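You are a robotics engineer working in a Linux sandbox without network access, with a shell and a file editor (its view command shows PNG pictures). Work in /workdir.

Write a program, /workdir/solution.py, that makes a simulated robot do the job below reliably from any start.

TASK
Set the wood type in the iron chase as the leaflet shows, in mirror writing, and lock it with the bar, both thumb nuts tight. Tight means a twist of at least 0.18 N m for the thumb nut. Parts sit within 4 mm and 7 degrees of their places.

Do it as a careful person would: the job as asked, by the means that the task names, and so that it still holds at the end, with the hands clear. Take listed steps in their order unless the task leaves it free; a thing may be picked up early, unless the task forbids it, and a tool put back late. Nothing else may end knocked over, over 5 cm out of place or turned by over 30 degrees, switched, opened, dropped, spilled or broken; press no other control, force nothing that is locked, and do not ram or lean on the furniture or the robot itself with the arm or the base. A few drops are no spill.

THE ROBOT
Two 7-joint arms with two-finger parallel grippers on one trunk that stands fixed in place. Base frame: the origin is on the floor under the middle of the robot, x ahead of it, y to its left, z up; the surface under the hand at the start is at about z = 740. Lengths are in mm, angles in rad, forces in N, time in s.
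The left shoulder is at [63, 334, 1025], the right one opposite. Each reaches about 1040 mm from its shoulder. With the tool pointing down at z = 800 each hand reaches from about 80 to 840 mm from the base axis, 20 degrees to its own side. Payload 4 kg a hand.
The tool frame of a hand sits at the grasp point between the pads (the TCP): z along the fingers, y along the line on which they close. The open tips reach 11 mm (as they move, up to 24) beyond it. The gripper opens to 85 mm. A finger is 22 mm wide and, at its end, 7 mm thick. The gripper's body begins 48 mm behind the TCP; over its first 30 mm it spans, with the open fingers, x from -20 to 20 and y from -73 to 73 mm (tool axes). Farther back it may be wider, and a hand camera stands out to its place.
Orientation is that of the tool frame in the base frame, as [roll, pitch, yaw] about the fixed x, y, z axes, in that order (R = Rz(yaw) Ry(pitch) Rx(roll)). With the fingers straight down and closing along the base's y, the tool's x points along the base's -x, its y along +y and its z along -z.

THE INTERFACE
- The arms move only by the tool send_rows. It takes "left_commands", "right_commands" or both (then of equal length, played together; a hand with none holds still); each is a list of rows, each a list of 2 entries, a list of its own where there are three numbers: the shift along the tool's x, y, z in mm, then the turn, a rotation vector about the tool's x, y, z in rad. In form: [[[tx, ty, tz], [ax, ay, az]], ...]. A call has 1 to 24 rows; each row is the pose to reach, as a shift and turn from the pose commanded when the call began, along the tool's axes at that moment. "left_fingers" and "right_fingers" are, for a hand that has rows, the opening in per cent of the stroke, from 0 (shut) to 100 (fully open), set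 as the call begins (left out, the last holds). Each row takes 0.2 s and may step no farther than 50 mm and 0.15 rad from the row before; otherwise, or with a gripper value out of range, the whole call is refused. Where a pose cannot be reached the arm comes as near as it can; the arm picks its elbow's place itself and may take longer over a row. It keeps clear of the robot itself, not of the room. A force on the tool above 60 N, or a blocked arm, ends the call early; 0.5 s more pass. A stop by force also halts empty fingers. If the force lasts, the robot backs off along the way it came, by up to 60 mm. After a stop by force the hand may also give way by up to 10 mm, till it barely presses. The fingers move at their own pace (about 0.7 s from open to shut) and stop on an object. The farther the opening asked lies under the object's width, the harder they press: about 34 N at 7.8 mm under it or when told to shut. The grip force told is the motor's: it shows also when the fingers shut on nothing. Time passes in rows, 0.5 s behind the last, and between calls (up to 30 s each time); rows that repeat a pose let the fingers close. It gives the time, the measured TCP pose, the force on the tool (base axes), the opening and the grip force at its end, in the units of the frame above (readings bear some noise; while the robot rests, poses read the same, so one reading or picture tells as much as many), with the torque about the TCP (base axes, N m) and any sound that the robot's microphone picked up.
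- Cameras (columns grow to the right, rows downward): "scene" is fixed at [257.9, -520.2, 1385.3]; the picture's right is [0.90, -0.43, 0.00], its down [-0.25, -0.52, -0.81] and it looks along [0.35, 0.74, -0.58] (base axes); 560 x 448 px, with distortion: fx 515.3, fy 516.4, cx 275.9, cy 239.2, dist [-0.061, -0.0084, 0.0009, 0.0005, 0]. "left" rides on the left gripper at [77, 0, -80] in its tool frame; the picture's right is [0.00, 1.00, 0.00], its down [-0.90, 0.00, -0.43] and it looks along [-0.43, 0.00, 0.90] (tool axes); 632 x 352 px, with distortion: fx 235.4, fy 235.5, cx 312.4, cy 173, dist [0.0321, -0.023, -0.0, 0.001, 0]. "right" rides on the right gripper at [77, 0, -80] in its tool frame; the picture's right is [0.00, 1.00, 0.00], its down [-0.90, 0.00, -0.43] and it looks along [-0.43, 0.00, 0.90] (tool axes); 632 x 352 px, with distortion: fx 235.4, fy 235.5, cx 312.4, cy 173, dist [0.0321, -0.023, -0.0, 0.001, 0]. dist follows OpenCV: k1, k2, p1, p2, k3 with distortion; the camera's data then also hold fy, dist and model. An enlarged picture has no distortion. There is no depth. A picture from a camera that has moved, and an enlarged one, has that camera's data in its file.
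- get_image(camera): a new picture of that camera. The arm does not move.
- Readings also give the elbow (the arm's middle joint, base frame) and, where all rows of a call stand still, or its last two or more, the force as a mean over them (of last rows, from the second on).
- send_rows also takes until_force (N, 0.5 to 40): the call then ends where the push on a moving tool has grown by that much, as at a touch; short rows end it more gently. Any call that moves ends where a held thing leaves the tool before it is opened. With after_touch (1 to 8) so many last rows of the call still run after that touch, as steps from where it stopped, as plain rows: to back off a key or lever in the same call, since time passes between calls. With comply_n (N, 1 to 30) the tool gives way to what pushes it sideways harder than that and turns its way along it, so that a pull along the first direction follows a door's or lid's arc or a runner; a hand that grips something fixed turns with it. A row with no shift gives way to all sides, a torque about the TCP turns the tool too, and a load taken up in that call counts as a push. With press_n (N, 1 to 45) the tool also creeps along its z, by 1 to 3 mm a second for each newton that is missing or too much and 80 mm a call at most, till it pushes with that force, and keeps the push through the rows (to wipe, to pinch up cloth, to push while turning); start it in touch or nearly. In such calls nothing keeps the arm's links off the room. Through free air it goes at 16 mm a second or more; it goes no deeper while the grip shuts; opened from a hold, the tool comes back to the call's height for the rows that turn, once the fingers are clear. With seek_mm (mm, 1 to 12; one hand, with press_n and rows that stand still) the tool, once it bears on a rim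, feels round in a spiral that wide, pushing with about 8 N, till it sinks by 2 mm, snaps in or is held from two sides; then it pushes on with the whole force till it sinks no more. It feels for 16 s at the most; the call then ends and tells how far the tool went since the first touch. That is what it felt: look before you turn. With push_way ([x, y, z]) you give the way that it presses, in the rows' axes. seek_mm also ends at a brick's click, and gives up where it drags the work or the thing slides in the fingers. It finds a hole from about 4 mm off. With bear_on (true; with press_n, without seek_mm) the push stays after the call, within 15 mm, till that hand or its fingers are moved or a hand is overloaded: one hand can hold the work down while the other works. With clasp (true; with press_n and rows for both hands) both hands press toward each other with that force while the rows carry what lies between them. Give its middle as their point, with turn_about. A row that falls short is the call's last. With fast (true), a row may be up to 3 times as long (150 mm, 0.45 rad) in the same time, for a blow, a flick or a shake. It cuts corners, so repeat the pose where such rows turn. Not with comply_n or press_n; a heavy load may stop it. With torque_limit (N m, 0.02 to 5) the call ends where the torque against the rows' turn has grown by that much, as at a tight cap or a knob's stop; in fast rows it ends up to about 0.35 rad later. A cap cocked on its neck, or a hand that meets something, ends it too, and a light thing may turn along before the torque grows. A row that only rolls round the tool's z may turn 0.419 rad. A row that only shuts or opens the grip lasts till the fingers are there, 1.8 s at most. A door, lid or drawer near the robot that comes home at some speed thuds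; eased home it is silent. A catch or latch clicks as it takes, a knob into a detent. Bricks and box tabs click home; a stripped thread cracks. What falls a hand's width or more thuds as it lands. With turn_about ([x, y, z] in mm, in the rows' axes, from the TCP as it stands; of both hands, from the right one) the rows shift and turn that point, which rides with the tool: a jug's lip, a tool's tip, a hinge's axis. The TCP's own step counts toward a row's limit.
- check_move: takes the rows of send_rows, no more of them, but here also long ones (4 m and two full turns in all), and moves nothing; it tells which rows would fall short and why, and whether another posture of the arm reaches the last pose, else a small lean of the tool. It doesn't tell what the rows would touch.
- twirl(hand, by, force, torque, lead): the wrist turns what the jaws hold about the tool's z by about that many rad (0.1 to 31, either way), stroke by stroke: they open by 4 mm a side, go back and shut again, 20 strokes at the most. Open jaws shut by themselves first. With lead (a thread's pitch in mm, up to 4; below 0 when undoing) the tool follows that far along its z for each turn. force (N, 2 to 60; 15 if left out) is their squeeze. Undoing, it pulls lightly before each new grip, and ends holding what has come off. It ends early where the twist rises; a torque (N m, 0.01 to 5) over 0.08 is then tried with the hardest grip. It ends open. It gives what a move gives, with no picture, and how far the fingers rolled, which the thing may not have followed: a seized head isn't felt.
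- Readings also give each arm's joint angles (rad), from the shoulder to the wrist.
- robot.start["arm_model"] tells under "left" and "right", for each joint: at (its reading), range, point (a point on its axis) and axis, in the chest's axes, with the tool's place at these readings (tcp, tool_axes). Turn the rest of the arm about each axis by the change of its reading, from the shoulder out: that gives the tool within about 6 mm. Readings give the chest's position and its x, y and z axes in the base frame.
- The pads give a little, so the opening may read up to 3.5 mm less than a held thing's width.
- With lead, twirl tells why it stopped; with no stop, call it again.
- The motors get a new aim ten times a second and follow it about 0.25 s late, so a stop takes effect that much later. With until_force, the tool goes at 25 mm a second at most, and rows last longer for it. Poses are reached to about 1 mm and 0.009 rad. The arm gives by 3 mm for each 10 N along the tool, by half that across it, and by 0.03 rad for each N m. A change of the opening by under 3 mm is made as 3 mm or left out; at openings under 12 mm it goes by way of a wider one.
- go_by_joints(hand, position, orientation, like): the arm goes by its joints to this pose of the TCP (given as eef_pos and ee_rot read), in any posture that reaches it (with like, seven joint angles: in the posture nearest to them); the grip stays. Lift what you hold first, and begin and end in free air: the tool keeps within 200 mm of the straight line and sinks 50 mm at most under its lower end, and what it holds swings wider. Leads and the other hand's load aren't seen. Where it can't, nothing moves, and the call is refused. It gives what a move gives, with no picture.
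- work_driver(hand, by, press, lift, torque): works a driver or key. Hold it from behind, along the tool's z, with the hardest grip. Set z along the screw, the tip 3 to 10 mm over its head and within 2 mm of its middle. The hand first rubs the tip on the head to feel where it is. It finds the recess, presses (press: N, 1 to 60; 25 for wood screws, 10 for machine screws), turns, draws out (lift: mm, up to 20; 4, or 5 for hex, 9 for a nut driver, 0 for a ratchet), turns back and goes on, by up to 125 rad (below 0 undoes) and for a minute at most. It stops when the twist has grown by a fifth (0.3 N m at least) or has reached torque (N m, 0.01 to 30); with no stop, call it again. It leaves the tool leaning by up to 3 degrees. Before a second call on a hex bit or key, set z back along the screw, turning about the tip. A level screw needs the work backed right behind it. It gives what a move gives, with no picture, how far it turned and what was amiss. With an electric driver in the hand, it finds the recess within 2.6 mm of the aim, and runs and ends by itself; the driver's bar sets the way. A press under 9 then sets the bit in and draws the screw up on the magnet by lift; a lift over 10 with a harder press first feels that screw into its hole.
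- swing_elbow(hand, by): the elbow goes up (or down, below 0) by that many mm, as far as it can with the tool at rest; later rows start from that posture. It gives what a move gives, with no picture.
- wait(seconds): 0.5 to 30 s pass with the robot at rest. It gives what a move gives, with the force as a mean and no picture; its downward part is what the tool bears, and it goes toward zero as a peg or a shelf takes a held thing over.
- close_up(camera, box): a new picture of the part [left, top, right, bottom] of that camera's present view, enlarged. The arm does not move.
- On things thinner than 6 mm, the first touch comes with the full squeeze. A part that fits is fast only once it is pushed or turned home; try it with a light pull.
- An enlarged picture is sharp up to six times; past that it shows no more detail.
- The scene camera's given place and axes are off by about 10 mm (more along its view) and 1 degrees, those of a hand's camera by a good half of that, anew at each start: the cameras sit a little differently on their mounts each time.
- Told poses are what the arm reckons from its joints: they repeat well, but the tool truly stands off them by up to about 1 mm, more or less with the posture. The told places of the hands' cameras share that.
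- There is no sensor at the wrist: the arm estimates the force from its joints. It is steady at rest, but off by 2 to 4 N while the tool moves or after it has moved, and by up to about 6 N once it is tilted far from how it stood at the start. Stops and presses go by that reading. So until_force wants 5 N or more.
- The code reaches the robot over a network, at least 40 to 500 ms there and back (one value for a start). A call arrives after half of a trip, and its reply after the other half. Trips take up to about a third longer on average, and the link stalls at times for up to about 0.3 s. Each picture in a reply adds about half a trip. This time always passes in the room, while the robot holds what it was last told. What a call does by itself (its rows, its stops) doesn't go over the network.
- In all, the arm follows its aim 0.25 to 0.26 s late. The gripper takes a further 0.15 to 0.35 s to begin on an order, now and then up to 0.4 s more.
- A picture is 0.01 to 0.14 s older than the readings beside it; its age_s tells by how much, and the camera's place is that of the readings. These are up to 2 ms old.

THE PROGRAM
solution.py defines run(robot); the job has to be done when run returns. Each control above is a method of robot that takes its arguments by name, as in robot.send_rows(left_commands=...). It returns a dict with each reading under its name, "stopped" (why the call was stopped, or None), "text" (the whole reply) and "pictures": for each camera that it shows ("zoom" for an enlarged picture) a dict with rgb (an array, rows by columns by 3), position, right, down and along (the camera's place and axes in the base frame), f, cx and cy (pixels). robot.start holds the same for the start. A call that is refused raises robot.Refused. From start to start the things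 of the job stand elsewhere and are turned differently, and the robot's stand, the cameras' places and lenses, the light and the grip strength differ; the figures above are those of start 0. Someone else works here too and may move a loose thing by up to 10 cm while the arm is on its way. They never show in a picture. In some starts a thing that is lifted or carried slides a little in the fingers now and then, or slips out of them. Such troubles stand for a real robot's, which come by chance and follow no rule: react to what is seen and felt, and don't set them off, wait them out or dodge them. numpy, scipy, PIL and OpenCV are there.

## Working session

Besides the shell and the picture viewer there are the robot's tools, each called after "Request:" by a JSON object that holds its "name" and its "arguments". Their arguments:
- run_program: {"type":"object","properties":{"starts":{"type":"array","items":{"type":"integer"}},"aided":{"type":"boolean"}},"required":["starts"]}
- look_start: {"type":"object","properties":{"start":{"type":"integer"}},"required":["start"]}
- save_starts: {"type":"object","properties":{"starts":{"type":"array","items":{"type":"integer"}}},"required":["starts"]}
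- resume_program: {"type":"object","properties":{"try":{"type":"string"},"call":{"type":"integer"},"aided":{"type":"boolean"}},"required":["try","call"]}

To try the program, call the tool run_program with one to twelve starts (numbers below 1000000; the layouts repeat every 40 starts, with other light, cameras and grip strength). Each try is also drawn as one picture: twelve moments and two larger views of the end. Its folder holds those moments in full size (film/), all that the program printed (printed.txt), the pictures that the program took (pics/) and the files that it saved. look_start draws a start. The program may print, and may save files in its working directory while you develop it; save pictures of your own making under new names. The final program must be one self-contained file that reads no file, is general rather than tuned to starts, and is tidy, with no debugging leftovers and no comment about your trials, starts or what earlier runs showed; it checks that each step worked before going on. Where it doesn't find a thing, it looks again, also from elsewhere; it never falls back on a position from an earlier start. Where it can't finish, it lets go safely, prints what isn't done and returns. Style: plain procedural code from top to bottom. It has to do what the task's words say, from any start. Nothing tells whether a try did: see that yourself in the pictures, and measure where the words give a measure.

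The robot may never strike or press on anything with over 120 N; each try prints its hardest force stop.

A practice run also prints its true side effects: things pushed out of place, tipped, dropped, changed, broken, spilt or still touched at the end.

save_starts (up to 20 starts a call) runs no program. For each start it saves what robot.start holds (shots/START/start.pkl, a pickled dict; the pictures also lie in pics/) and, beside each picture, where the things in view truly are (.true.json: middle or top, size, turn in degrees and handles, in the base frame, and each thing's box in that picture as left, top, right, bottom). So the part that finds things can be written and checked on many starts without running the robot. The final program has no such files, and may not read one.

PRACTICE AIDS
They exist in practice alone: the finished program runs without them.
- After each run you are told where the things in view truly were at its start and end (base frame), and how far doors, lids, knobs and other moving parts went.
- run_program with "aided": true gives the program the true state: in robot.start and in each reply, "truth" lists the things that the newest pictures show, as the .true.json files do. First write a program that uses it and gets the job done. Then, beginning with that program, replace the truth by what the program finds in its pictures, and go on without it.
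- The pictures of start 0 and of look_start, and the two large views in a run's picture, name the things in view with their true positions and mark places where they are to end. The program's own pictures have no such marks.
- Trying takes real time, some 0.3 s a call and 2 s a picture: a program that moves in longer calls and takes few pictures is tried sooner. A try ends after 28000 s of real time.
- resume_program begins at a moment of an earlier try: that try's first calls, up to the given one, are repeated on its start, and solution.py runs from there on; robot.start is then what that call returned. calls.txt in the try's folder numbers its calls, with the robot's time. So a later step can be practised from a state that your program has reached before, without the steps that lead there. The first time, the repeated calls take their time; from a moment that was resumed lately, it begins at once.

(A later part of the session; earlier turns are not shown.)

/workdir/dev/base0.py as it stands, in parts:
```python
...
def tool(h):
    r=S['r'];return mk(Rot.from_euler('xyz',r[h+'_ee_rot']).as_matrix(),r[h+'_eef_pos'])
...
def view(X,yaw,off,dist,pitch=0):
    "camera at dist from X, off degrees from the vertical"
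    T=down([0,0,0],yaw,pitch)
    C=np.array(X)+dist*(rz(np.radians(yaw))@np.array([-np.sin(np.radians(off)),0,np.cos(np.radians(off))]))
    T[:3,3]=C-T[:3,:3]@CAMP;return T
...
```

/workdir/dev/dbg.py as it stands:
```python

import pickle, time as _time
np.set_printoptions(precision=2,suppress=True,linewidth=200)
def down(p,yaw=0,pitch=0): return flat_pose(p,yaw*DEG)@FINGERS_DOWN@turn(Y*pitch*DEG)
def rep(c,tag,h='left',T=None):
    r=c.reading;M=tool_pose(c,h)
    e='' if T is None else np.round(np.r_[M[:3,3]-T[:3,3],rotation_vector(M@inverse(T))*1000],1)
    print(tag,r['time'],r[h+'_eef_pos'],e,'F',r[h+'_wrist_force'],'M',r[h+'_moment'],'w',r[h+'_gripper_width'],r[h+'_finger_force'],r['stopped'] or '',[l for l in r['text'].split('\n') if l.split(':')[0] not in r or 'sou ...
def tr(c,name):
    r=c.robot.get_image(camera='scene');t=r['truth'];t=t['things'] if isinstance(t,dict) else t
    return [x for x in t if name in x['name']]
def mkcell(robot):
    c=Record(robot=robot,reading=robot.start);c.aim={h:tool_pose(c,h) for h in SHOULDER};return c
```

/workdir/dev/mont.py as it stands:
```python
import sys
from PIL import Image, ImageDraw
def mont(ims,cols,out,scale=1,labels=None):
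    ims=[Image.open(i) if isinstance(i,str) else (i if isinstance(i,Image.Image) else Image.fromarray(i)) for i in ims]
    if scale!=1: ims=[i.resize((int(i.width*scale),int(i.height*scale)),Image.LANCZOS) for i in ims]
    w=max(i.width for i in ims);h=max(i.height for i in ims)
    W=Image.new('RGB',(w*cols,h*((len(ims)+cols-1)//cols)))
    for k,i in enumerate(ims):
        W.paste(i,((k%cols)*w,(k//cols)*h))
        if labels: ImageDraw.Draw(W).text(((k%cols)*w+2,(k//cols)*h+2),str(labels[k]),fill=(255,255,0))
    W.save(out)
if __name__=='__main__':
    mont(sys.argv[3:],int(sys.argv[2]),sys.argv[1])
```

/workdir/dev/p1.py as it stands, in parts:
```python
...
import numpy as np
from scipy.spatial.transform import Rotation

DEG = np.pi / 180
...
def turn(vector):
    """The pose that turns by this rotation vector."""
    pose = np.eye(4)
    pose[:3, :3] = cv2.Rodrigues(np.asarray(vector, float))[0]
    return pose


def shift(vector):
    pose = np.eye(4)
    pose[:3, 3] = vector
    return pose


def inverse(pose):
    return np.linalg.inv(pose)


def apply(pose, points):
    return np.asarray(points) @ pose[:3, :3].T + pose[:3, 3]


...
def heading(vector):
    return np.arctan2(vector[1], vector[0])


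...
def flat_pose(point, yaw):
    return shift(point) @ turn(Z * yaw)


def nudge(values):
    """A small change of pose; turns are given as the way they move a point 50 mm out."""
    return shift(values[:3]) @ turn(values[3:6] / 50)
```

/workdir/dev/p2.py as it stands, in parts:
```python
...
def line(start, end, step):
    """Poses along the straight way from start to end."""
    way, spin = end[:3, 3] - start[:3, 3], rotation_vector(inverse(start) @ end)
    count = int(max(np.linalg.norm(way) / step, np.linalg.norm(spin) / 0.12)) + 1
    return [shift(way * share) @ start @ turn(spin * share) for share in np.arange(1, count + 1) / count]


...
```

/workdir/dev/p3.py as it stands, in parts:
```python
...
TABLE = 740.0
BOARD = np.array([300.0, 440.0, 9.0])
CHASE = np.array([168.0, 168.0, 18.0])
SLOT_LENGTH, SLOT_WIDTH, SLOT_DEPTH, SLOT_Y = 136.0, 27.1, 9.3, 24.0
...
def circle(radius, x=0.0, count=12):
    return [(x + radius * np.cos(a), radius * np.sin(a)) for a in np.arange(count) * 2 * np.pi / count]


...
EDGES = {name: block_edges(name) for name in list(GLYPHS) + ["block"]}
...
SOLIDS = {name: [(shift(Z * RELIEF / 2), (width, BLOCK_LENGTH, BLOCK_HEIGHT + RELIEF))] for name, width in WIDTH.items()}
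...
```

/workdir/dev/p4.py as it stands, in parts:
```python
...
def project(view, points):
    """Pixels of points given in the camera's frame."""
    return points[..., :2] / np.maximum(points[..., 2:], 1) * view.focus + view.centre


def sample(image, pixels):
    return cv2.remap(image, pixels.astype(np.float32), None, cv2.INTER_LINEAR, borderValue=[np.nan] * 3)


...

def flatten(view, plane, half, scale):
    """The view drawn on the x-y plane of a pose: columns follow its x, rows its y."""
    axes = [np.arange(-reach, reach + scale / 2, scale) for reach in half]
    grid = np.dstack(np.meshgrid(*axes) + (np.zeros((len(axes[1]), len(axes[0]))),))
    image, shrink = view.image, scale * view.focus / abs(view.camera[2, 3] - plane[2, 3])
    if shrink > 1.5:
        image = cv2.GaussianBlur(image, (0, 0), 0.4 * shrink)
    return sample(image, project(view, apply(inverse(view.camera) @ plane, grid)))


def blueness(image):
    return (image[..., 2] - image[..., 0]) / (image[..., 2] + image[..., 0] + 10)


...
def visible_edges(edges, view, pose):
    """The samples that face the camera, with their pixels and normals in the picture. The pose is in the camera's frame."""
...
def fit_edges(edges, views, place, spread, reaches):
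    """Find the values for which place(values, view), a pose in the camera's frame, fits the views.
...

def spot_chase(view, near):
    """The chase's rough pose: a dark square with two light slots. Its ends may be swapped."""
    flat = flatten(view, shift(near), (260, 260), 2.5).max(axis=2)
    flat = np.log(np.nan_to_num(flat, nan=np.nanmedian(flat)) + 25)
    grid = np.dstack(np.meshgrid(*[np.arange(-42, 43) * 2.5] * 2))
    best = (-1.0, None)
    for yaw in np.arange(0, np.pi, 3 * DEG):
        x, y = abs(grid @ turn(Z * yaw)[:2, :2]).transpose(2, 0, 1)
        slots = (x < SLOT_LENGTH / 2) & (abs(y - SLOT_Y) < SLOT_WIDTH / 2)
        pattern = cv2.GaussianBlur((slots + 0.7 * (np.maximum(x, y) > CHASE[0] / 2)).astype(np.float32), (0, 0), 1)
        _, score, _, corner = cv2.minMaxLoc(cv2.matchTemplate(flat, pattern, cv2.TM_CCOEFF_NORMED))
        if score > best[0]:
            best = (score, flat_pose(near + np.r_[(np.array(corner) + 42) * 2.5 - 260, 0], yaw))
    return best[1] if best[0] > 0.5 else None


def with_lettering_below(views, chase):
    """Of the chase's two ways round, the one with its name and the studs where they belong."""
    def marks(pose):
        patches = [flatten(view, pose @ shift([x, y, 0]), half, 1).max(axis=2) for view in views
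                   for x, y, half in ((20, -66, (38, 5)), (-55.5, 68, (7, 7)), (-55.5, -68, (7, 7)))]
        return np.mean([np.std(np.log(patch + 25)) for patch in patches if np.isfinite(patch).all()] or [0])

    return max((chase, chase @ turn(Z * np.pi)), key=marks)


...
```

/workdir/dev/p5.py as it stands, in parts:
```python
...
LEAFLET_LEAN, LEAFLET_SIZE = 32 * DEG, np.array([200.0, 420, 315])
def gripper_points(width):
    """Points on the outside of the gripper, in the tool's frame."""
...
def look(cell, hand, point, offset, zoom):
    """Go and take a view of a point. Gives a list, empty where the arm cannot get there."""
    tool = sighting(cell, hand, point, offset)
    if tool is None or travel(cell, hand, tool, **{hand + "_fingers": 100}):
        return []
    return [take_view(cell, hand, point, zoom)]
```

Request:
{"name": "run_program", "arguments": {"starts": [1,4,6,14,17,21,26,29], "aided": true}}

```text
start 1: the program ran to its end; ended at 170 s after 147 calls; force stops 0; side effects: none; picture: runs/016_start1/film.png
truly, at the start (base frame, mm): iron chase middle [685.0, 160.0, 763.0], turned -90.0 degrees; letter t block middle [727.0, 419.0, 752.0], turned 135.0 degrees; letter h block middle [816.0, 45.0, 761.0], turned 118.0 degrees; letter a block middle [508.0, 408.0, 752.0], turned -33.0 degrees; letter n block middle [583.0, -28.0, 761.0], turned 135.0 degrees; letter k block middle [593.0, 268.0, 761.0], turned 85.0 degrees; red leaf block middle [549.0, 320.0, 761.0], turned -22.0 degrees; letter y block middle [851.0, 165.0, 751.0], turned -9.0 degrees; letter o block middle [824.0, -38.0, 761.0], turned 38.0 degrees; letter u block middle [497.0, 188.0, 752.0], turned -164.0 degrees; green leaf block middle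 [772.0, -2.0, 761.0], turned 63.0 degrees; locking bar middle [557.0, 160.0, 763.0], turned 0.0 degrees; thumb nut middle [537.0, 44.0, 757.0], turned -67.0 degrees; thumb nut middle [617.0, 356.0, 757.0], turned 26.0 degrees; felt pad middle [577.0, -587.0, 764.0], turned -90.0 degrees; steel washer middle [580.0, -401.0, 760.0], turned -90.0 degrees
truly, at the end (base frame, mm): iron chase middle [685.0, 160.0, 763.0], turned -90.0 degrees; letter t block middle [727.0, 419.0, 752.0], turned 135.0 degrees; letter h block middle [816.0, 45.0, 761.0], turned 118.0 degrees; letter a block middle [508.0, 408.0, 752.0], turned -33.0 degrees; letter n block middle [583.0, -28.0, 761.0], turned 135.0 degrees; letter k block middle [593.0, 268.0, 761.0], turned 85.0 degrees; red leaf block middle [549.0, 320.0, 761.0], turned -22.0 degrees; letter y block middle [851.0, 165.0, 751.0], turned -9.0 degrees; letter o block middle [824.0, -38.0, 761.0], turned 38.0 degrees; letter u block middle [497.0, 188.0, 752.0], turned -164.0 degrees; green leaf block middle [772.0, -2.0, 761.0], turned 63.0 degrees; locking bar middle [557.0, 160.0, 763.0], turned 0.0 degrees; thumb nut middle [537.0, 44.0, 757.0], turned -67.0 degrees; thumb nut middle [617.0, 356.0, 757.0], turned 26.0 degrees; blue project board middle [675.0, 160.0, 744.0], turned -90.0 degrees; type leaflet middle [962.0, 163.0, 873.0], turned -88.0 degrees
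no chase
[([962.0, 163.0, 873.0], -88.0)]
chase [684.58 160.36 766.99] -89.86 [-1.02 -4.74] match 0.73 6 mount [-1.02 -0.93 -1.23] [-0.22 -0.08 -0.52]
real 88.60224390029907

start 4: the program ran to its end; ended at 175 s after 138 calls; force stops 0; side effects: none; picture: runs/016_start4/film.png
truly, at the start (base frame, mm): iron chase middle [689.0, 94.0, 763.0], turned 176.0 degrees; letter t block middle [521.0, 337.0, 752.0], turned -72.0 degrees; letter h block middle [405.0, 76.0, 752.0], turned 140.0 degrees; letter a block middle [696.0, 339.0, 752.0], turned -94.0 degrees; letter n block middle [555.0, 37.0, 761.0], turned -39.0 degrees; letter k block middle [790.0, -112.0, 752.0], turned 98.0 degrees; red leaf block middle [745.0, 238.0, 761.0], turned 178.0 degrees; letter y block middle [659.0, -90.0, 761.0], turned 46.0 degrees; letter o block middle [476.0, -78.0, 761.0], turned -112.0 degrees; letter u block middle [645.0, 318.0, 752.0], turned -3.0 degrees; green leaf block middle [413.0, 154.0, 752.0], turned 3.0 degrees; locking bar middle [483.0, -119.0, 760.0], turned 91.0 degrees; thumb nut middle [511.0, 217.0, 757.0], turned -85.0 degrees; thumb nut middle [370.0, 137.0, 748.0], turned 17.0 degrees; yellow leaf blotter middle [527.0, -263.0, 763.0], turned -90.0 degrees; blue project board middle [625.0, 60.0, 744.0], turned -90.0 degrees
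truly, at the end (base frame, mm): iron chase middle [689.0, 94.0, 763.0], turned 176.0 degrees; letter t block middle [521.0, 337.0, 752.0], turned -72.0 degrees; letter h block middle [405.0, 76.0, 752.0], turned 140.0 degrees; letter a block middle [696.0, 339.0, 752.0], turned -94.0 degrees; letter n block middle [555.0, 37.0, 761.0], turned -39.0 degrees; letter k block middle [790.0, -112.0, 752.0], turned 98.0 degrees; red leaf block middle [745.0, 238.0, 761.0], turned 178.0 degrees; letter y block middle [659.0, -90.0, 761.0], turned 46.0 degrees; letter o block middle [476.0, -78.0, 761.0], turned -112.0 degrees; letter u block middle [645.0, 318.0, 752.0], turned -3.0 degrees; green leaf block middle [413.0, 154.0, 752.0], turned 3.0 degrees; locking bar middle [483.0, -119.0, 760.0], turned 91.0 degrees; thumb nut middle [511.0, 217.0, 757.0], turned -85.0 degrees; thumb nut middle [370.0, 137.0, 748.0], turned 17.0 degrees; blue project board middle [625.0, 60.0, 744.0], turned -90.0 degrees; wing nut middle [530.0, -392.0, 758.0], turned 0.0 degrees
no chase
[([914.0, 60.0, 873.0], -90.0)]
chase [688.8   95.15 767.  ] 175.62 [3.47 0.68] match 0.71 6 mount [-1.2   1.42 -0.26] [-0.67  0.1  -0.58]
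real 86.6411383152008

start 6: the program ran to its end; ended at 194 s after 150 calls; force stops 0; side effects: none; picture: runs/016_start6/film.png
truly, at the start (base frame, mm): iron chase middle [635.0, 60.0, 763.0], turned -90.0 degrees; letter t block middle [725.0, 174.0, 761.0], turned 16.0 degrees; letter h block middle [640.0, -110.0, 761.0], turned -111.0 degrees; letter a block middle [520.0, 140.0, 761.0], turned -107.0 degrees; letter n block middle [750.0, -139.0, 761.0], turned 177.0 degrees; letter k block middle [665.0, 365.0, 752.0], turned -165.0 degrees; red leaf block middle [535.0, 367.0, 752.0], turned 78.0 degrees; letter y block middle [503.0, -135.0, 761.0], turned 58.0 degrees; letter o block middle [418.0, 27.0, 752.0], turned -151.0 degrees; letter u block middle [555.0, 296.0, 756.0], turned -158.0 degrees; green leaf block middle [486.0, -31.0, 761.0], turned 110.0 degrees; locking bar middle [800.0, 179.0, 752.0], turned 179.0 degrees; thumb nut middle [466.0, 102.0, 749.0], turned -174.0 degrees; thumb nut middle [451.0, 151.0, 748.0], turned 4.0 degrees; yellow leaf blotter middle [527.0, -263.0, 763.0], turned -90.0 degrees; blue project board middle [625.0, 60.0, 744.0], turned -90.0 degrees
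truly, at the end (base frame, mm): iron chase middle [635.0, 60.0, 763.0], turned -90.0 degrees; letter t block middle [725.0, 174.0, 761.0], turned 16.0 degrees; letter h block middle [640.0, -110.0, 761.0], turned -111.0 degrees; letter a block middle [520.0, 140.0, 761.0], turned -107.0 degrees; letter n block middle [750.0, -139.0, 761.0], turned 177.0 degrees; letter k block middle [665.0, 365.0, 752.0], turned -165.0 degrees; red leaf block middle [535.0, 367.0, 752.0], turned 78.0 degrees; letter y block middle [503.0, -135.0, 761.0], turned 58.0 degrees; letter o block middle [418.0, 27.0, 752.0], turned -151.0 degrees; letter u block middle [555.0, 296.0, 756.0], turned -158.0 degrees; green leaf block middle [486.0, -31.0, 761.0], turned 110.0 degrees; locking bar middle [800.0, 179.0, 752.0], turned 179.0 degrees; thumb nut middle [466.0, 102.0, 749.0], turned -174.0 degrees; thumb nut middle [451.0, 151.0, 748.0], turned 4.0 degrees; blue project board middle [625.0, 60.0, 744.0], turned -90.0 degrees; wing nut middle [530.0, -392.0, 758.0], turned 0.0 degrees
[([914.0, 60.0, 873.0], -90.0)]
chase [635.5   60.76 767.  ] 89.98 [-1.95  2.65] match 0.58 6 mount [-0.66  1.8  -8.12] [-0.3   0.17  0.12]
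real 93.18438029289246

start 14: the program ran to its end; ended at 189 s after 124 calls; force stops 0; side effects: none; picture: runs/016_start14/film.png
truly, at the start (base frame, mm): iron chase middle [635.0, 160.0, 763.0], turned -90.0 degrees; letter t block middle [369.0, 291.0, 752.0], turned -13.0 degrees; letter h block middle [442.0, 329.0, 752.0], turned -11.0 degrees; letter a block middle [413.0, 134.0, 752.0], turned 139.0 degrees; letter n block middle [463.0, 9.0, 757.0], turned -50.0 degrees; letter k block middle [748.0, 150.0, 761.0], turned -149.0 degrees; red leaf block middle [688.0, 438.0, 752.0], turned -122.0 degrees; letter y block middle [414.0, 53.0, 752.0], turned -92.0 degrees; letter o block middle [639.0, 30.0, 761.0], turned 13.0 degrees; letter u block middle [624.0, 393.0, 756.0], turned 21.0 degrees; green leaf block middle [491.0, -37.0, 761.0], turned -161.0 degrees; locking bar middle [507.0, 160.0, 763.0], turned 0.0 degrees; thumb nut middle [753.0, 228.0, 757.0], turned 15.0 degrees; thumb nut middle [617.0, 336.0, 757.0], turned 8.0 degrees; yellow leaf blotter middle [527.0, -163.0, 763.0], turned -90.0 degrees; press lid middle [625.0, -163.0, 767.0], turned -90.0 degrees
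truly, at the end (base frame, mm): iron chase middle [635.0, 160.0, 763.0], turned -90.0 degrees; letter a block middle [413.0, 134.0, 752.0], turned 139.0 degrees; letter n block middle [463.0, 9.0, 757.0], turned -50.0 degrees; letter k block middle [748.0, 150.0, 761.0], turned -149.0 degrees; red leaf block middle [688.0, 438.0, 752.0], turned -122.0 degrees; letter y block middle [414.0, 53.0, 752.0], turned -92.0 degrees; letter o block middle [639.0, 30.0, 761.0], turned 13.0 degrees; green leaf block middle [491.0, -37.0, 761.0], turned -161.0 degrees; locking bar middle [507.0, 160.0, 763.0], turned 0.0 degrees; thumb nut middle [753.0, 228.0, 757.0], turned 15.0 degrees; blue project board middle [625.0, 160.0, 744.0], turned -90.0 degrees; type leaflet middle [897.0, 154.0, 873.0], turned -88.0 degrees; steel washer middle [530.0, -401.0, 760.0], turned -90.0 degrees; steel washer middle [530.0, -349.0, 760.0], turned -90.0 degrees; wing nut middle [530.0, -292.0, 758.0], turned 0.0 degrees; felt pad middle [527.0, -587.0, 764.0], turned -90.0 degrees
[([897.0, 154.0, 873.0], -88.0)]
chase [634.72 159.19 767.02] -90.22 [ 0.09 -4.01] match 0.7 6 mount [ 0.88 -3.73  9.75] [-0.11 -0.01  0.48]
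real 91.68872380256653

start 17: the program ran to its end; ended at 207 s after 160 calls; force stops 0; side effects: none; picture: runs/016_start17/film.png
truly, at the start (base frame, mm): iron chase middle [635.0, 60.0, 763.0], turned -90.0 degrees; letter t block middle [554.0, 211.0, 761.0], turned -84.0 degrees; letter h block middle [804.0, -37.0, 751.0], turned -10.0 degrees; letter a block middle [740.0, 318.0, 752.0], turned 162.0 degrees; letter n block middle [445.0, -124.0, 751.0], turned 123.0 degrees; letter k block middle [439.0, 4.0, 752.0], turned -42.0 degrees; red leaf block middle [496.0, 225.0, 761.0], turned 82.0 degrees; letter y block middle [563.0, -126.0, 761.0], turned 32.0 degrees; letter o block middle [610.0, -113.0, 761.0], turned -45.0 degrees; letter u block middle [631.0, 346.0, 752.0], turned 39.0 degrees; green leaf block middle [789.0, 45.0, 756.0], turned -124.0 degrees; locking bar middle [416.0, 140.0, 754.0], turned 89.0 degrees; thumb nut middle [411.0, -111.0, 748.0], turned 123.0 degrees; thumb nut middle [658.0, -131.0, 757.0], turned 107.0 degrees; steel washer middle [530.0, -501.0, 760.0], turned -90.0 degrees; steel washer middle [530.0, -449.0, 760.0], turned -90.0 degrees
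truly, at the end (base frame, mm): iron chase middle [635.0, 60.0, 763.0], turned -90.0 degrees; letter t block middle [554.0, 211.0, 761.0], turned -84.0 degrees; letter h block middle [804.0, -37.0, 751.0], turned -10.0 degrees; letter a block middle [740.0, 318.0, 752.0], turned 162.0 degrees; letter n block middle [445.0, -124.0, 751.0], turned 123.0 degrees; letter k block middle [439.0, 4.0, 752.0], turned -42.0 degrees; red leaf block middle [496.0, 225.0, 761.0], turned 82.0 degrees; letter y block middle [563.0, -126.0, 761.0], turned 32.0 degrees; letter o block middle [610.0, -113.0, 761.0], turned -45.0 degrees; letter u block middle [631.0, 346.0, 752.0], turned 39.0 degrees; green leaf block middle [789.0, 45.0, 756.0], turned -124.0 degrees; locking bar middle [416.0, 140.0, 754.0], turned 89.0 degrees; thumb nut middle [411.0, -111.0, 748.0], turned 123.0 degrees; thumb nut middle [658.0, -131.0, 757.0], turned 107.0 degrees; blue project board middle [625.0, 60.0, 744.0], turned -90.0 degrees; wing nut middle [530.0, -392.0, 758.0], turned 0.0 degrees
[([914.0, 60.0, 873.0], -90.0)]
chase [634.31  60.05 767.01] -90.08 [-0.02 -2.08] match 0.57 6 mount [-2.96 -2.72  0.48] [-0.03 -0.04 -0.5 ]
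real 102.16139149665833

start 21: the program ran to its end; ended at 144 s after 124 calls; force stops 0; side effects: none; picture: runs/016_start21/film.png
truly, at the start (base frame, mm): iron chase middle [635.0, 60.0, 763.0], turned -90.0 degrees; letter t block middle [411.0, 189.0, 752.0], turned 63.0 degrees; letter h block middle [508.0, -83.0, 761.0], turned -149.0 degrees; letter a block middle [630.0, 352.0, 752.0], turned 136.0 degrees; letter n block middle [492.0, -7.0, 761.0], turned 142.0 degrees; letter k block middle [758.0, 195.0, 761.0], turned 162.0 degrees; red leaf block middle [477.0, 279.0, 761.0], turned -65.0 degrees; letter y block middle [600.0, -76.0, 761.0], turned 18.0 degrees; letter o block middle [424.0, -8.0, 752.0], turned -39.0 degrees; letter u block middle [721.0, 334.0, 752.0], turned 62.0 degrees; green leaf block middle [768.0, 151.0, 761.0], turned -17.0 degrees; locking bar middle [456.0, 101.0, 760.0], turned 127.0 degrees; thumb nut middle [759.0, 275.0, 757.0], turned -5.0 degrees; thumb nut middle [788.0, 88.0, 752.0], turned 91.0 degrees; yellow leaf blotter middle [527.0, -263.0, 763.0], turned -90.0 degrees; blue project board middle [625.0, 60.0, 744.0], turned -90.0 degrees
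truly, at the end (base frame, mm): iron chase middle [635.0, 60.0, 763.0], turned -90.0 degrees; letter t block middle [411.0, 189.0, 752.0], turned 63.0 degrees; letter h block middle [508.0, -83.0, 761.0], turned -149.0 degrees; letter a block middle [630.0, 352.0, 752.0], turned 136.0 degrees; letter n block middle [492.0, -7.0, 761.0], turned 142.0 degrees; letter k block middle [758.0, 195.0, 761.0], turned 162.0 degrees; red leaf block middle [477.0, 279.0, 761.0], turned -65.0 degrees; letter y block middle [600.0, -76.0, 761.0], turned 18.0 degrees; letter o block middle [424.0, -8.0, 752.0], turned -39.0 degrees; letter u block middle [721.0, 334.0, 752.0], turned 62.0 degrees; green leaf block middle [768.0, 151.0, 761.0], turned -17.0 degrees; locking bar middle [456.0, 101.0, 760.0], turned 127.0 degrees; thumb nut middle [759.0, 275.0, 757.0], turned -5.0 degrees; thumb nut middle [788.0, 88.0, 752.0], turned 91.0 degrees; blue project board middle [625.0, 60.0, 744.0], turned -90.0 degrees; wing nut middle [530.0, -392.0, 758.0], turned 0.0 degrees
[([909.0, 44.0, 873.0], -88.0)]
chase [633.89  59.33 767.02] -90.16 [-2.84 -1.12] match 0.65 6 mount [-1.02 -6.28  2.05] [-0.79  0.36  0.05]
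real 80.3251006603241

start 26: the program ran to its end; ended at 160 s after 137 calls; force stops 0; side effects: none; picture: runs/016_start26/film.png
truly, at the start (base frame, mm): iron chase middle [685.0, 60.0, 763.0], turned -90.0 degrees; letter t block middle [555.0, -35.0, 761.0], turned 164.0 degrees; letter h block middle [526.0, 25.0, 761.0], turned 31.0 degrees; letter a block middle [708.0, 249.0, 761.0], turned -93.0 degrees; letter n block middle [816.0, -79.0, 761.0], turned -44.0 degrees; letter k block middle [686.0, 327.0, 752.0], turned -128.0 degrees; red leaf block middle [617.0, 256.0, 761.0], turned 76.0 degrees; letter y block middle [640.0, -81.0, 761.0], turned 157.0 degrees; letter o block middle [809.0, 4.0, 761.0], turned -77.0 degrees; letter u block middle [576.0, 94.0, 761.0], turned 6.0 degrees; green leaf block middle [704.0, -57.0, 761.0], turned 121.0 degrees; locking bar middle [431.0, 89.0, 754.0], turned 27.0 degrees; thumb nut middle [817.0, 200.0, 757.0], turned 83.0 degrees; thumb nut middle [517.0, -124.0, 752.0], turned 42.0 degrees; yellow leaf blotter middle [577.0, -263.0, 763.0], turned -90.0 degrees; blue project board middle [675.0, 60.0, 744.0], turned -90.0 degrees
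truly, at the end (base frame, mm): iron chase middle [685.0, 60.0, 763.0], turned -90.0 degrees; letter t block middle [555.0, -35.0, 761.0], turned 164.0 degrees; letter h block middle [526.0, 25.0, 761.0], turned 31.0 degrees; letter a block middle [708.0, 249.0, 761.0], turned -93.0 degrees; letter n block middle [816.0, -79.0, 761.0], turned -44.0 degrees; letter k block middle [686.0, 327.0, 752.0], turned -128.0 degrees; red leaf block middle [617.0, 256.0, 761.0], turned 76.0 degrees; letter y block middle [640.0, -81.0, 761.0], turned 157.0 degrees; letter o block middle [809.0, 4.0, 761.0], turned -77.0 degrees; letter u block middle [576.0, 94.0, 761.0], turned 6.0 degrees; green leaf block middle [704.0, -57.0, 761.0], turned 121.0 degrees; locking bar middle [431.0, 89.0, 754.0], turned 27.0 degrees; thumb nut middle [817.0, 200.0, 757.0], turned 83.0 degrees; thumb nut middle [517.0, -124.0, 752.0], turned 42.0 degrees; blue project board middle [675.0, 60.0, 744.0], turned -90.0 degrees; wing nut middle [580.0, -392.0, 758.0], turned 0.0 degrees
no chase
[([969.0, 69.0, 873.0], -90.0)]
chase [684.72  59.95 766.99] -90.03 [-3.69 -0.96] match 0.57 6 mount [-3.41 -2.86 -2.83] [ 0.16 -0.32  0.39]
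real 83.63848042488098

start 29: the program ran to its end; ended at 160 s after 126 calls; force stops 0; side effects: none; picture: runs/016_start29/film.png
truly, at the start (base frame, mm): iron chase middle [712.0, 72.0, 763.0], turned -6.0 degrees; letter t block middle [362.0, 116.0, 752.0], turned -45.0 degrees; letter h block middle [428.0, -62.0, 752.0], turned -56.0 degrees; letter a block middle [500.0, -32.0, 761.0], turned 92.0 degrees; letter n block middle [614.0, -133.0, 761.0], turned -21.0 degrees; letter k block middle [479.0, 204.0, 761.0], turned 90.0 degrees; red leaf block middle [811.0, 307.0, 752.0], turned 94.0 degrees; letter y block middle [768.0, -129.0, 761.0], turned -86.0 degrees; letter o block middle [548.0, 87.0, 761.0], turned -123.0 degrees; letter u block middle [419.0, 17.0, 752.0], turned 159.0 degrees; green leaf block middle [563.0, 174.0, 761.0], turned -76.0 degrees; locking bar middle [487.0, 92.0, 763.0], turned 176.0 degrees; thumb nut middle [548.0, 361.0, 748.0], turned 178.0 degrees; thumb nut middle [696.0, 236.0, 757.0], turned -135.0 degrees; yellow leaf blotter middle [527.0, -263.0, 763.0], turned -90.0 degrees; press lid middle [625.0, -263.0, 767.0], turned -90.0 degrees
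truly, at the end (base frame, mm): iron chase middle [712.0, 72.0, 763.0], turned -6.0 degrees; letter t block middle [362.0, 116.0, 752.0], turned -45.0 degrees; letter h block middle [428.0, -62.0, 752.0], turned -56.0 degrees; letter a block middle [500.0, -32.0, 761.0], turned 92.0 degrees; letter n block middle [614.0, -133.0, 761.0], turned -21.0 degrees; letter k block middle [479.0, 204.0, 761.0], turned 90.0 degrees; red leaf block middle [811.0, 307.0, 752.0], turned 94.0 degrees; letter y block middle [768.0, -129.0, 761.0], turned -86.0 degrees; letter o block middle [548.0, 87.0, 761.0], turned -123.0 degrees; letter u block middle [419.0, 17.0, 752.0], turned 159.0 degrees; green leaf block middle [563.0, 174.0, 761.0], turned -76.0 degrees; locking bar middle [487.0, 92.0, 763.0], turned 176.0 degrees; thumb nut middle [548.0, 361.0, 748.0], turned 178.0 degrees; thumb nut middle [696.0, 236.0, 757.0], turned -135.0 degrees; blue project board middle [625.0, 60.0, 744.0], turned -90.0 degrees; wing nut middle [530.0, -392.0, 758.0], turned 0.0 degrees
no chase
[([916.0, 53.0, 873.0], -89.0)]
chase [711.25  72.19 767.  ] -6.1 [-2.83 -1.42] match 0.78 6 mount [ 6.35 -7.92 10.08] [ 0.09 -0.14 -0.04]
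real 81.41025304794312
```

```bash
cd /workdir; python3 - <<'E'
p=open('dev/p4.py').read()
p=p.replace('''def flatten(view, plane''','''def hide_fingers(view, width):
    """Blank the parts of a view that the fingers cover."""
    points = gripper_points(width + 1)
    for side in (1, -1):
        finger = points[(points[:, 2] > -35) & (side * points[:, 1] > 0)]
        outline = cv2.convexHull(project(view, apply(inverse(view.camera) @ view.tool, finger)).astype(np.int32))
        cv2.fillConvexPoly(view.image, outline, [np.nan] * 3)


def flatten(view, plane''')
open('dev/p4.py','w').write(p)
E
cat > dev/off.py <<'E'
import pickle,sys,glob,time,warnings
sys.path.insert(0,'/workdir/dev')
for f in sorted(glob.glob('/workdir/dev/p[0-9].py')):exec(compile(open(f).read(),f,'exec'))
exec(open('/workdir/dev/dbg.py').read())
from mont import mont
def unpack(v,w=85):
    r=Record(**{**v,'image':v['image'].astype(np.float32)});hide_fingers(r,w);return r
def load(path):
    d=pickle.load(open(path,'rb'))
    d['over']=[unpack(v) for p,v in d['over']];d['cal']=[unpack(v) for v in d['cal']]
    d['close']=[(t,p,[unpack(v) for v in vs]) for t,p,vs in d['close']]
    return d
SETS=sorted(glob.glob('/workdir/runs/01[56]_start*/data.pkl'))
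def u8(im):return np.clip(np.nan_to_num(im),0,255).astype(np.uint8)
def overlay(view,name,pose,col=(255,0,0),im=None):
    im=u8(view.image).copy() if im is None else im
    e,px,n=visible_edges(EDGES[name],view,inverse(view.camera)@pose)
    for p in px:cv2.circle(im,tuple(int(round(x*4)) for x in p),4,col,-1,cv2.LINE_AA,2)
    return im
E
cat > dev/t1.py <<'E'
exec(open('/workdir/dev/off.py').read())
ims=[]
for s in SETS[2:]:
    d=load(s)
    with warnings.catch_warnings():
        warnings.simplefilter('ignore')
        m=np.nanmedian([flatten(v,shift([620,130,745]),(360,440),2) for v in d['over']],axis=0)
    ims.append(u8(m))
mont(ims,4,'pics/m.png',1.1)
E
python3 dev/t1.py
```

```text
(no output)
```

View /workdir/pics/m.png

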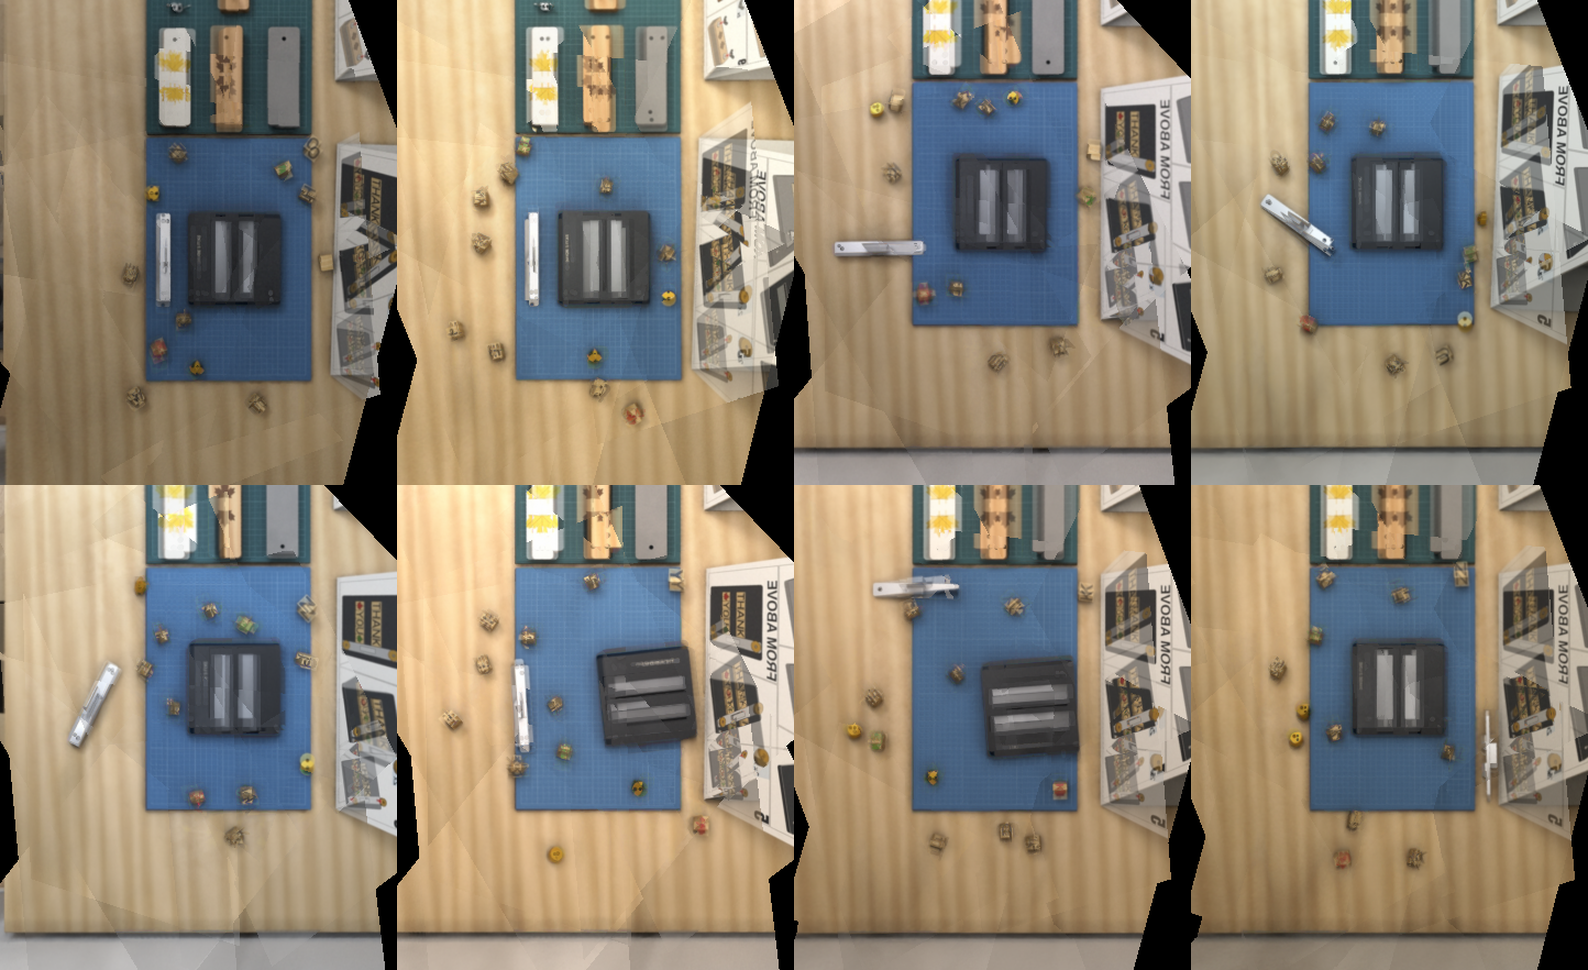

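```bash
cd /workdir; python3 - <<'E'
p=open('dev/p4.py').read()
a=p.index("def spot_chase");b=p.index("def with_lettering_below")
p=p[:a]+p[b:]
a=p.index("def with_lettering_below")
tail=p[a:];p=p[:a].rstrip()+"\n"
open('dev/p4.py','w').write(p)
open('dev/old_tail.py','w').write(tail)
E
cat > dev/p6.py <<'E'


# ---------------------------------------------------------------- the bench, the chase and the cameras

MAP_MIDDLE, MAP_HALF, MAP_SCALE = np.array([600.0, 120, 0]), (360, 440), 2
MAP_CORNER = MAP_MIDDLE[:2] - MAP_HALF
LOOKOUTS = [np.array([x, y, TABLE]) for x, row in ((390, (350, 120, -110)), (590, (-110, 120, 350)),
                                                   (770, (350, 120, -110))) for y in row]


def overview(cell, points):
    return [view for point in points for view in look(cell, "left", point, Z * 410, 1.6)]


def blend(layers):
    """The mean of those layers that have a value."""
    seen = np.isfinite(layers).sum(axis=0)
    return np.where(seen, np.nansum(layers, axis=0) / np.maximum(seen, 1), np.nan).astype(np.float32)


def map_layers(views, height):
    return [flatten(view, shift(MAP_MIDDLE + Z * height), MAP_HALF, MAP_SCALE) for view in views]


def map_point(pixel, height):
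    return np.r_[MAP_CORNER + np.array(pixel) * MAP_SCALE, height]


def spot_board(views):
    """The pose of the middle of the blue board's top, or None."""
    image = np.nan_to_num(blend(map_layers(views, TABLE + BOARD[2])))
    blue = (blueness(image) > 0.1) & (image[..., 2] > 1.15 * image[..., 1])
    _, labels, stats, _ = cv2.connectedComponentsWithStats(
        cv2.morphologyEx(blue.astype(np.uint8), cv2.MORPH_OPEN, np.ones((5, 5))))
    areas = stats[1:, cv2.CC_STAT_AREA] * MAP_SCALE ** 2
    if areas.max(initial=0) < 0.5 * BOARD[0] * BOARD[1]:
        return None
    middle, _, angle = cv2.minAreaRect(cv2.findNonZero(np.uint8(labels == areas.argmax() + 1)))
    return flat_pose(map_point(middle, TABLE + BOARD[2]), ((angle + 45) % 90 - 45) * DEG)


def spot_leaflet(views, board):
    """The pose of the left end of the leaflet's foot: where behind the board the wood turns white."""
    tint = blueness(blend(map_layers(views, TABLE)))
    along = np.arange(-400.0, 400, 4)
    span = np.ones(int(LEAFLET_SIZE[1] / 4))
    best = (-np.inf, None)
    for gap, yaw in product(np.arange(14, 110, 1.5), np.arange(-8, 8.1, 1) * DEG):
        foot = board @ flat_pose([BOARD[0] / 2 + gap, 0, -BOARD[2]], yaw)
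        points = apply(foot, [Y * along[:, None] + X * side for side in (-3, 3)])
        before, behind = sample(tint, (points[..., :2] - MAP_CORNER) / MAP_SCALE)
        steps = np.convolve(np.nan_to_num(behind - before), span)[:len(along)]
        if steps.max() > best[0]:
            best = (steps.max(), foot @ shift(Y * along[steps.argmax()]))
    return best[1]


def spot_chase(views):
    """The chase's rough pose, a dark square with two lighter slots, or None. Its ends may be swapped."""
    height = TABLE + BOARD[2] + CHASE[2]
    image = blend(map_layers(views, height)).max(axis=2)
    image = np.log(np.nan_to_num(image, nan=np.nanmedian(image)) + 25)
    grid = np.dstack(np.meshgrid(*[np.arange(-52, 53) * MAP_SCALE] * 2))
    best = (0.45, None)
    for yaw in np.arange(0, np.pi, 3 * DEG):
        x, y = abs(grid @ turn(Z * yaw)[:2, :2]).transpose(2, 0, 1)
        slots = (x < SLOT_LENGTH / 2) & (abs(y - SLOT_Y) < SLOT_WIDTH / 2)
        pattern = cv2.GaussianBlur(np.float32(0.7 * slots + (np.maximum(x, y) > CHASE[0] / 2)), (0, 0), 1.5)
        _, score, _, corner = cv2.minMaxLoc(cv2.matchTemplate(image, pattern, cv2.TM_CCOEFF_NORMED))
        if score > best[0]:
            best = (score, flat_pose(map_point(np.array(corner) + 52, height), yaw))
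    return best[1]


def with_lettering_below(views, chase):
    """Of the chase's two ways round, the one that has its name below the lower line."""
    def lettering(pose):
        patches = [flatten(view, pose @ shift([20, -66, 0]), (38, 5), 1).min(axis=2) for view in views]
        return np.median([np.std(np.log(patch + 25)) for patch in patches if np.isfinite(patch).all()] or [0])

    return max((chase, chase @ turn(Z * np.pi)), key=lettering)


def furnish(cell, board, leaflet, chase):
    """List what stands fast, as boxes to keep clear of."""
    depth, _, slant = LEAFLET_SIZE
    cell.board, cell.leaflet, cell.chase = board, leaflet, chase
    cell.fixtures = [(shift([600, 0, TABLE - 100]), (2000, 2000, 200)),
                     (board @ shift(-Z * BOARD[2] / 2), BOARD),
                     (board @ shift([0, -BOARD[1] / 2 - 305, 0]), (BOARD[0], 600, 2 * NEIGHBOUR_HEIGHT)),
                     (board @ shift(Y * (WALL_GAP + 100)), (2000, 200, 2000)),
                     (leaflet @ turn(Y * LEAFLET_LEAN) @ shift([depth / 2, -500, slant / 2]), (depth, 1010, slant))]
    cell.fixtures += [(chase @ pose, size) for pose, size in SOLIDS["chase"]]


def fit_mount(cell, hand, views, chase, reaches):
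    """Fit the camera's place on the hand and the chase's pose to views from several sides."""
    def mount(values):
        return cell.mount[hand] @ nudge(values[:6])

    def place(values, view):
        return inverse(view.tool @ mount(values)) @ chase @ nudge(values[6:])

    values, match = fit_edges(EDGES["chase"], views, place, [8, 8, 8, 0.6, 0.6, 0.6, 20, 20, 0, 0, 0, 3], reaches)
    cell.mount[hand] = mount(values)
    for view in views:
        view.camera = view.tool @ cell.mount[hand]
    return chase @ nudge(values[6:]), match


def oddness(views):
    """A map of how much each spot differs from its surroundings."""
    layers = []
    for layer in map_layers(views, TABLE + 15):
        seen = np.isfinite(layer).all(axis=2)
        _, nearest = distance_transform_edt(~seen, return_indices=True)
        image = np.uint8(np.log1p(np.nan_to_num(layer[tuple(nearest)]) / 25) * 100)
        odd = np.linalg.norm(np.float32(image) - cv2.medianBlur(image, 33), axis=2) / 100
        layers.append(np.where(seen, odd, np.nan))
    return np.nan_to_num(blend(layers))
E
sed -i 's/^from scipy.spatial/from scipy.ndimage import distance_transform_edt\nfrom scipy.spatial/' dev/p1.py
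sed -i 's/^LEAFLET_LEAN, LEAFLET_SIZE = .*/&\nNEIGHBOUR_HEIGHT = 26.0          # of the things right of the board, above its top\nWALL_GAP = 425.0                 # from the board'"'"'s middle to the wall on its left/' dev/p5.py
cat > dev/t1.py <<'E'
exec(open('/workdir/dev/off.py').read())
ims=[]
for s in SETS[2:]:
    d=load(s);t0=time.time()
    for mount in (d['told'],d['mount']):
        for v in d['over']:v.camera=v.tool@mount
        B=spot_board(d['over']);L=spot_leaflet(d['over'],B);C=spot_chase(d['over'])
        print(s[-16:-9],B[:2,3],round(heading(B[:3,0])/DEG,1),L[:2,3],round(heading(L[:3,0])/DEG,1),C[:2,3],round(heading(C[:3,0])/DEG,1),end=' | ')
    C=with_lettering_below(d['cal'],d['chase']);print(round(heading(C[:3,0])/DEG),[(t['centre'][:2],t['size'][1],t['yaw']) for t in d['things'] if 'leaflet' in t['name']],round(time.time()-t0,1))
    o=oddness(d['over'])
    ims.append(cv2.applyColorMap(u8(o*255/0.8),cv2.COLORMAP_TURBO)[...,::-1].copy())
mont(ims,4,'pics/m.png',1.1)
E
python3 dev/t1.py
```

```text
_start1 [675. 158.] 0.0 [860.24 365.87] 2.0 [686. 164.] 90.0 | _start1 [675. 161.] 0.0 [860.24 368.87] 2.0 [686. 166.] 90.0 | -90 [([962.0, 163.0], 193.0, -88.0)] 1.3
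start14 [624. 161.] 0.0 [794.52 360.88] 2.0 [636. 164.] 90.0 | start14 [625. 158.] 0.0 [794.02 357.88] 2.0 [636. 162.] 90.0 | -90 [([897.0, 154.0], 193.0, -88.0)] 1.1
start17 [622.  58.] 0.0 [813. 266.] 0.0 [632.  62.] 90.0 | start17 [625.  59.] 0.0 [817.5 267. ] 0.0 [634.  62.] 90.0 | -90 [([914.0, 60.0], 193.0, -90.0)] 1.4
start21 [623.  60.] 0.0 [805.94 247.89] 2.0 [634.  64.] 90.0 | start21 [623.  59.] 0.0 [804.44 246.89] 2.0 [634.  62.] 90.0 | -90 [([909.0, 44.0], 193.0, -88.0)] 1.5
start26 [670.11  57.76] -0.3 [861.5  276.65] 0.7 [680.  62.] 90.0 | start26 [673.  59.] 0.0 [871.5 279. ] 0.0 [684.  62.] 90.0 | -90 [([969.0, 69.0], 193.0, -90.0)] 1.5
start29 [624.  57.] 0.0 [814.37 264.97] 1.0 [710.  80.] 174.0 | start29 [624.  60.] 0.0 [816.08 255.97] 1.0 [710.  72.] 174.0 | -6 [([916.0, 53.0], 193.0, -89.0)] 1.5
_start4 [629.  59.] 0.0 [823. 267.] 0.0 [690.  96.] 174.0 | _start4 [624.  61.] 0.0 [816.5 269. ] 0.0 [686.  98.] 177.0 | 176 [([914.0, 60.0], 193.0, -90.0)] 1.5
_start6 [628.  60.] 0.0 [820.5 268. ] 0.0 [634.  64.] 90.0 | _start6 [626.  60.] 0.0 [820. 268.] 0.0 [634.  64.] 90.0 | -90 [([914.0, 60.0], 193.0, -90.0)] 1.5
```

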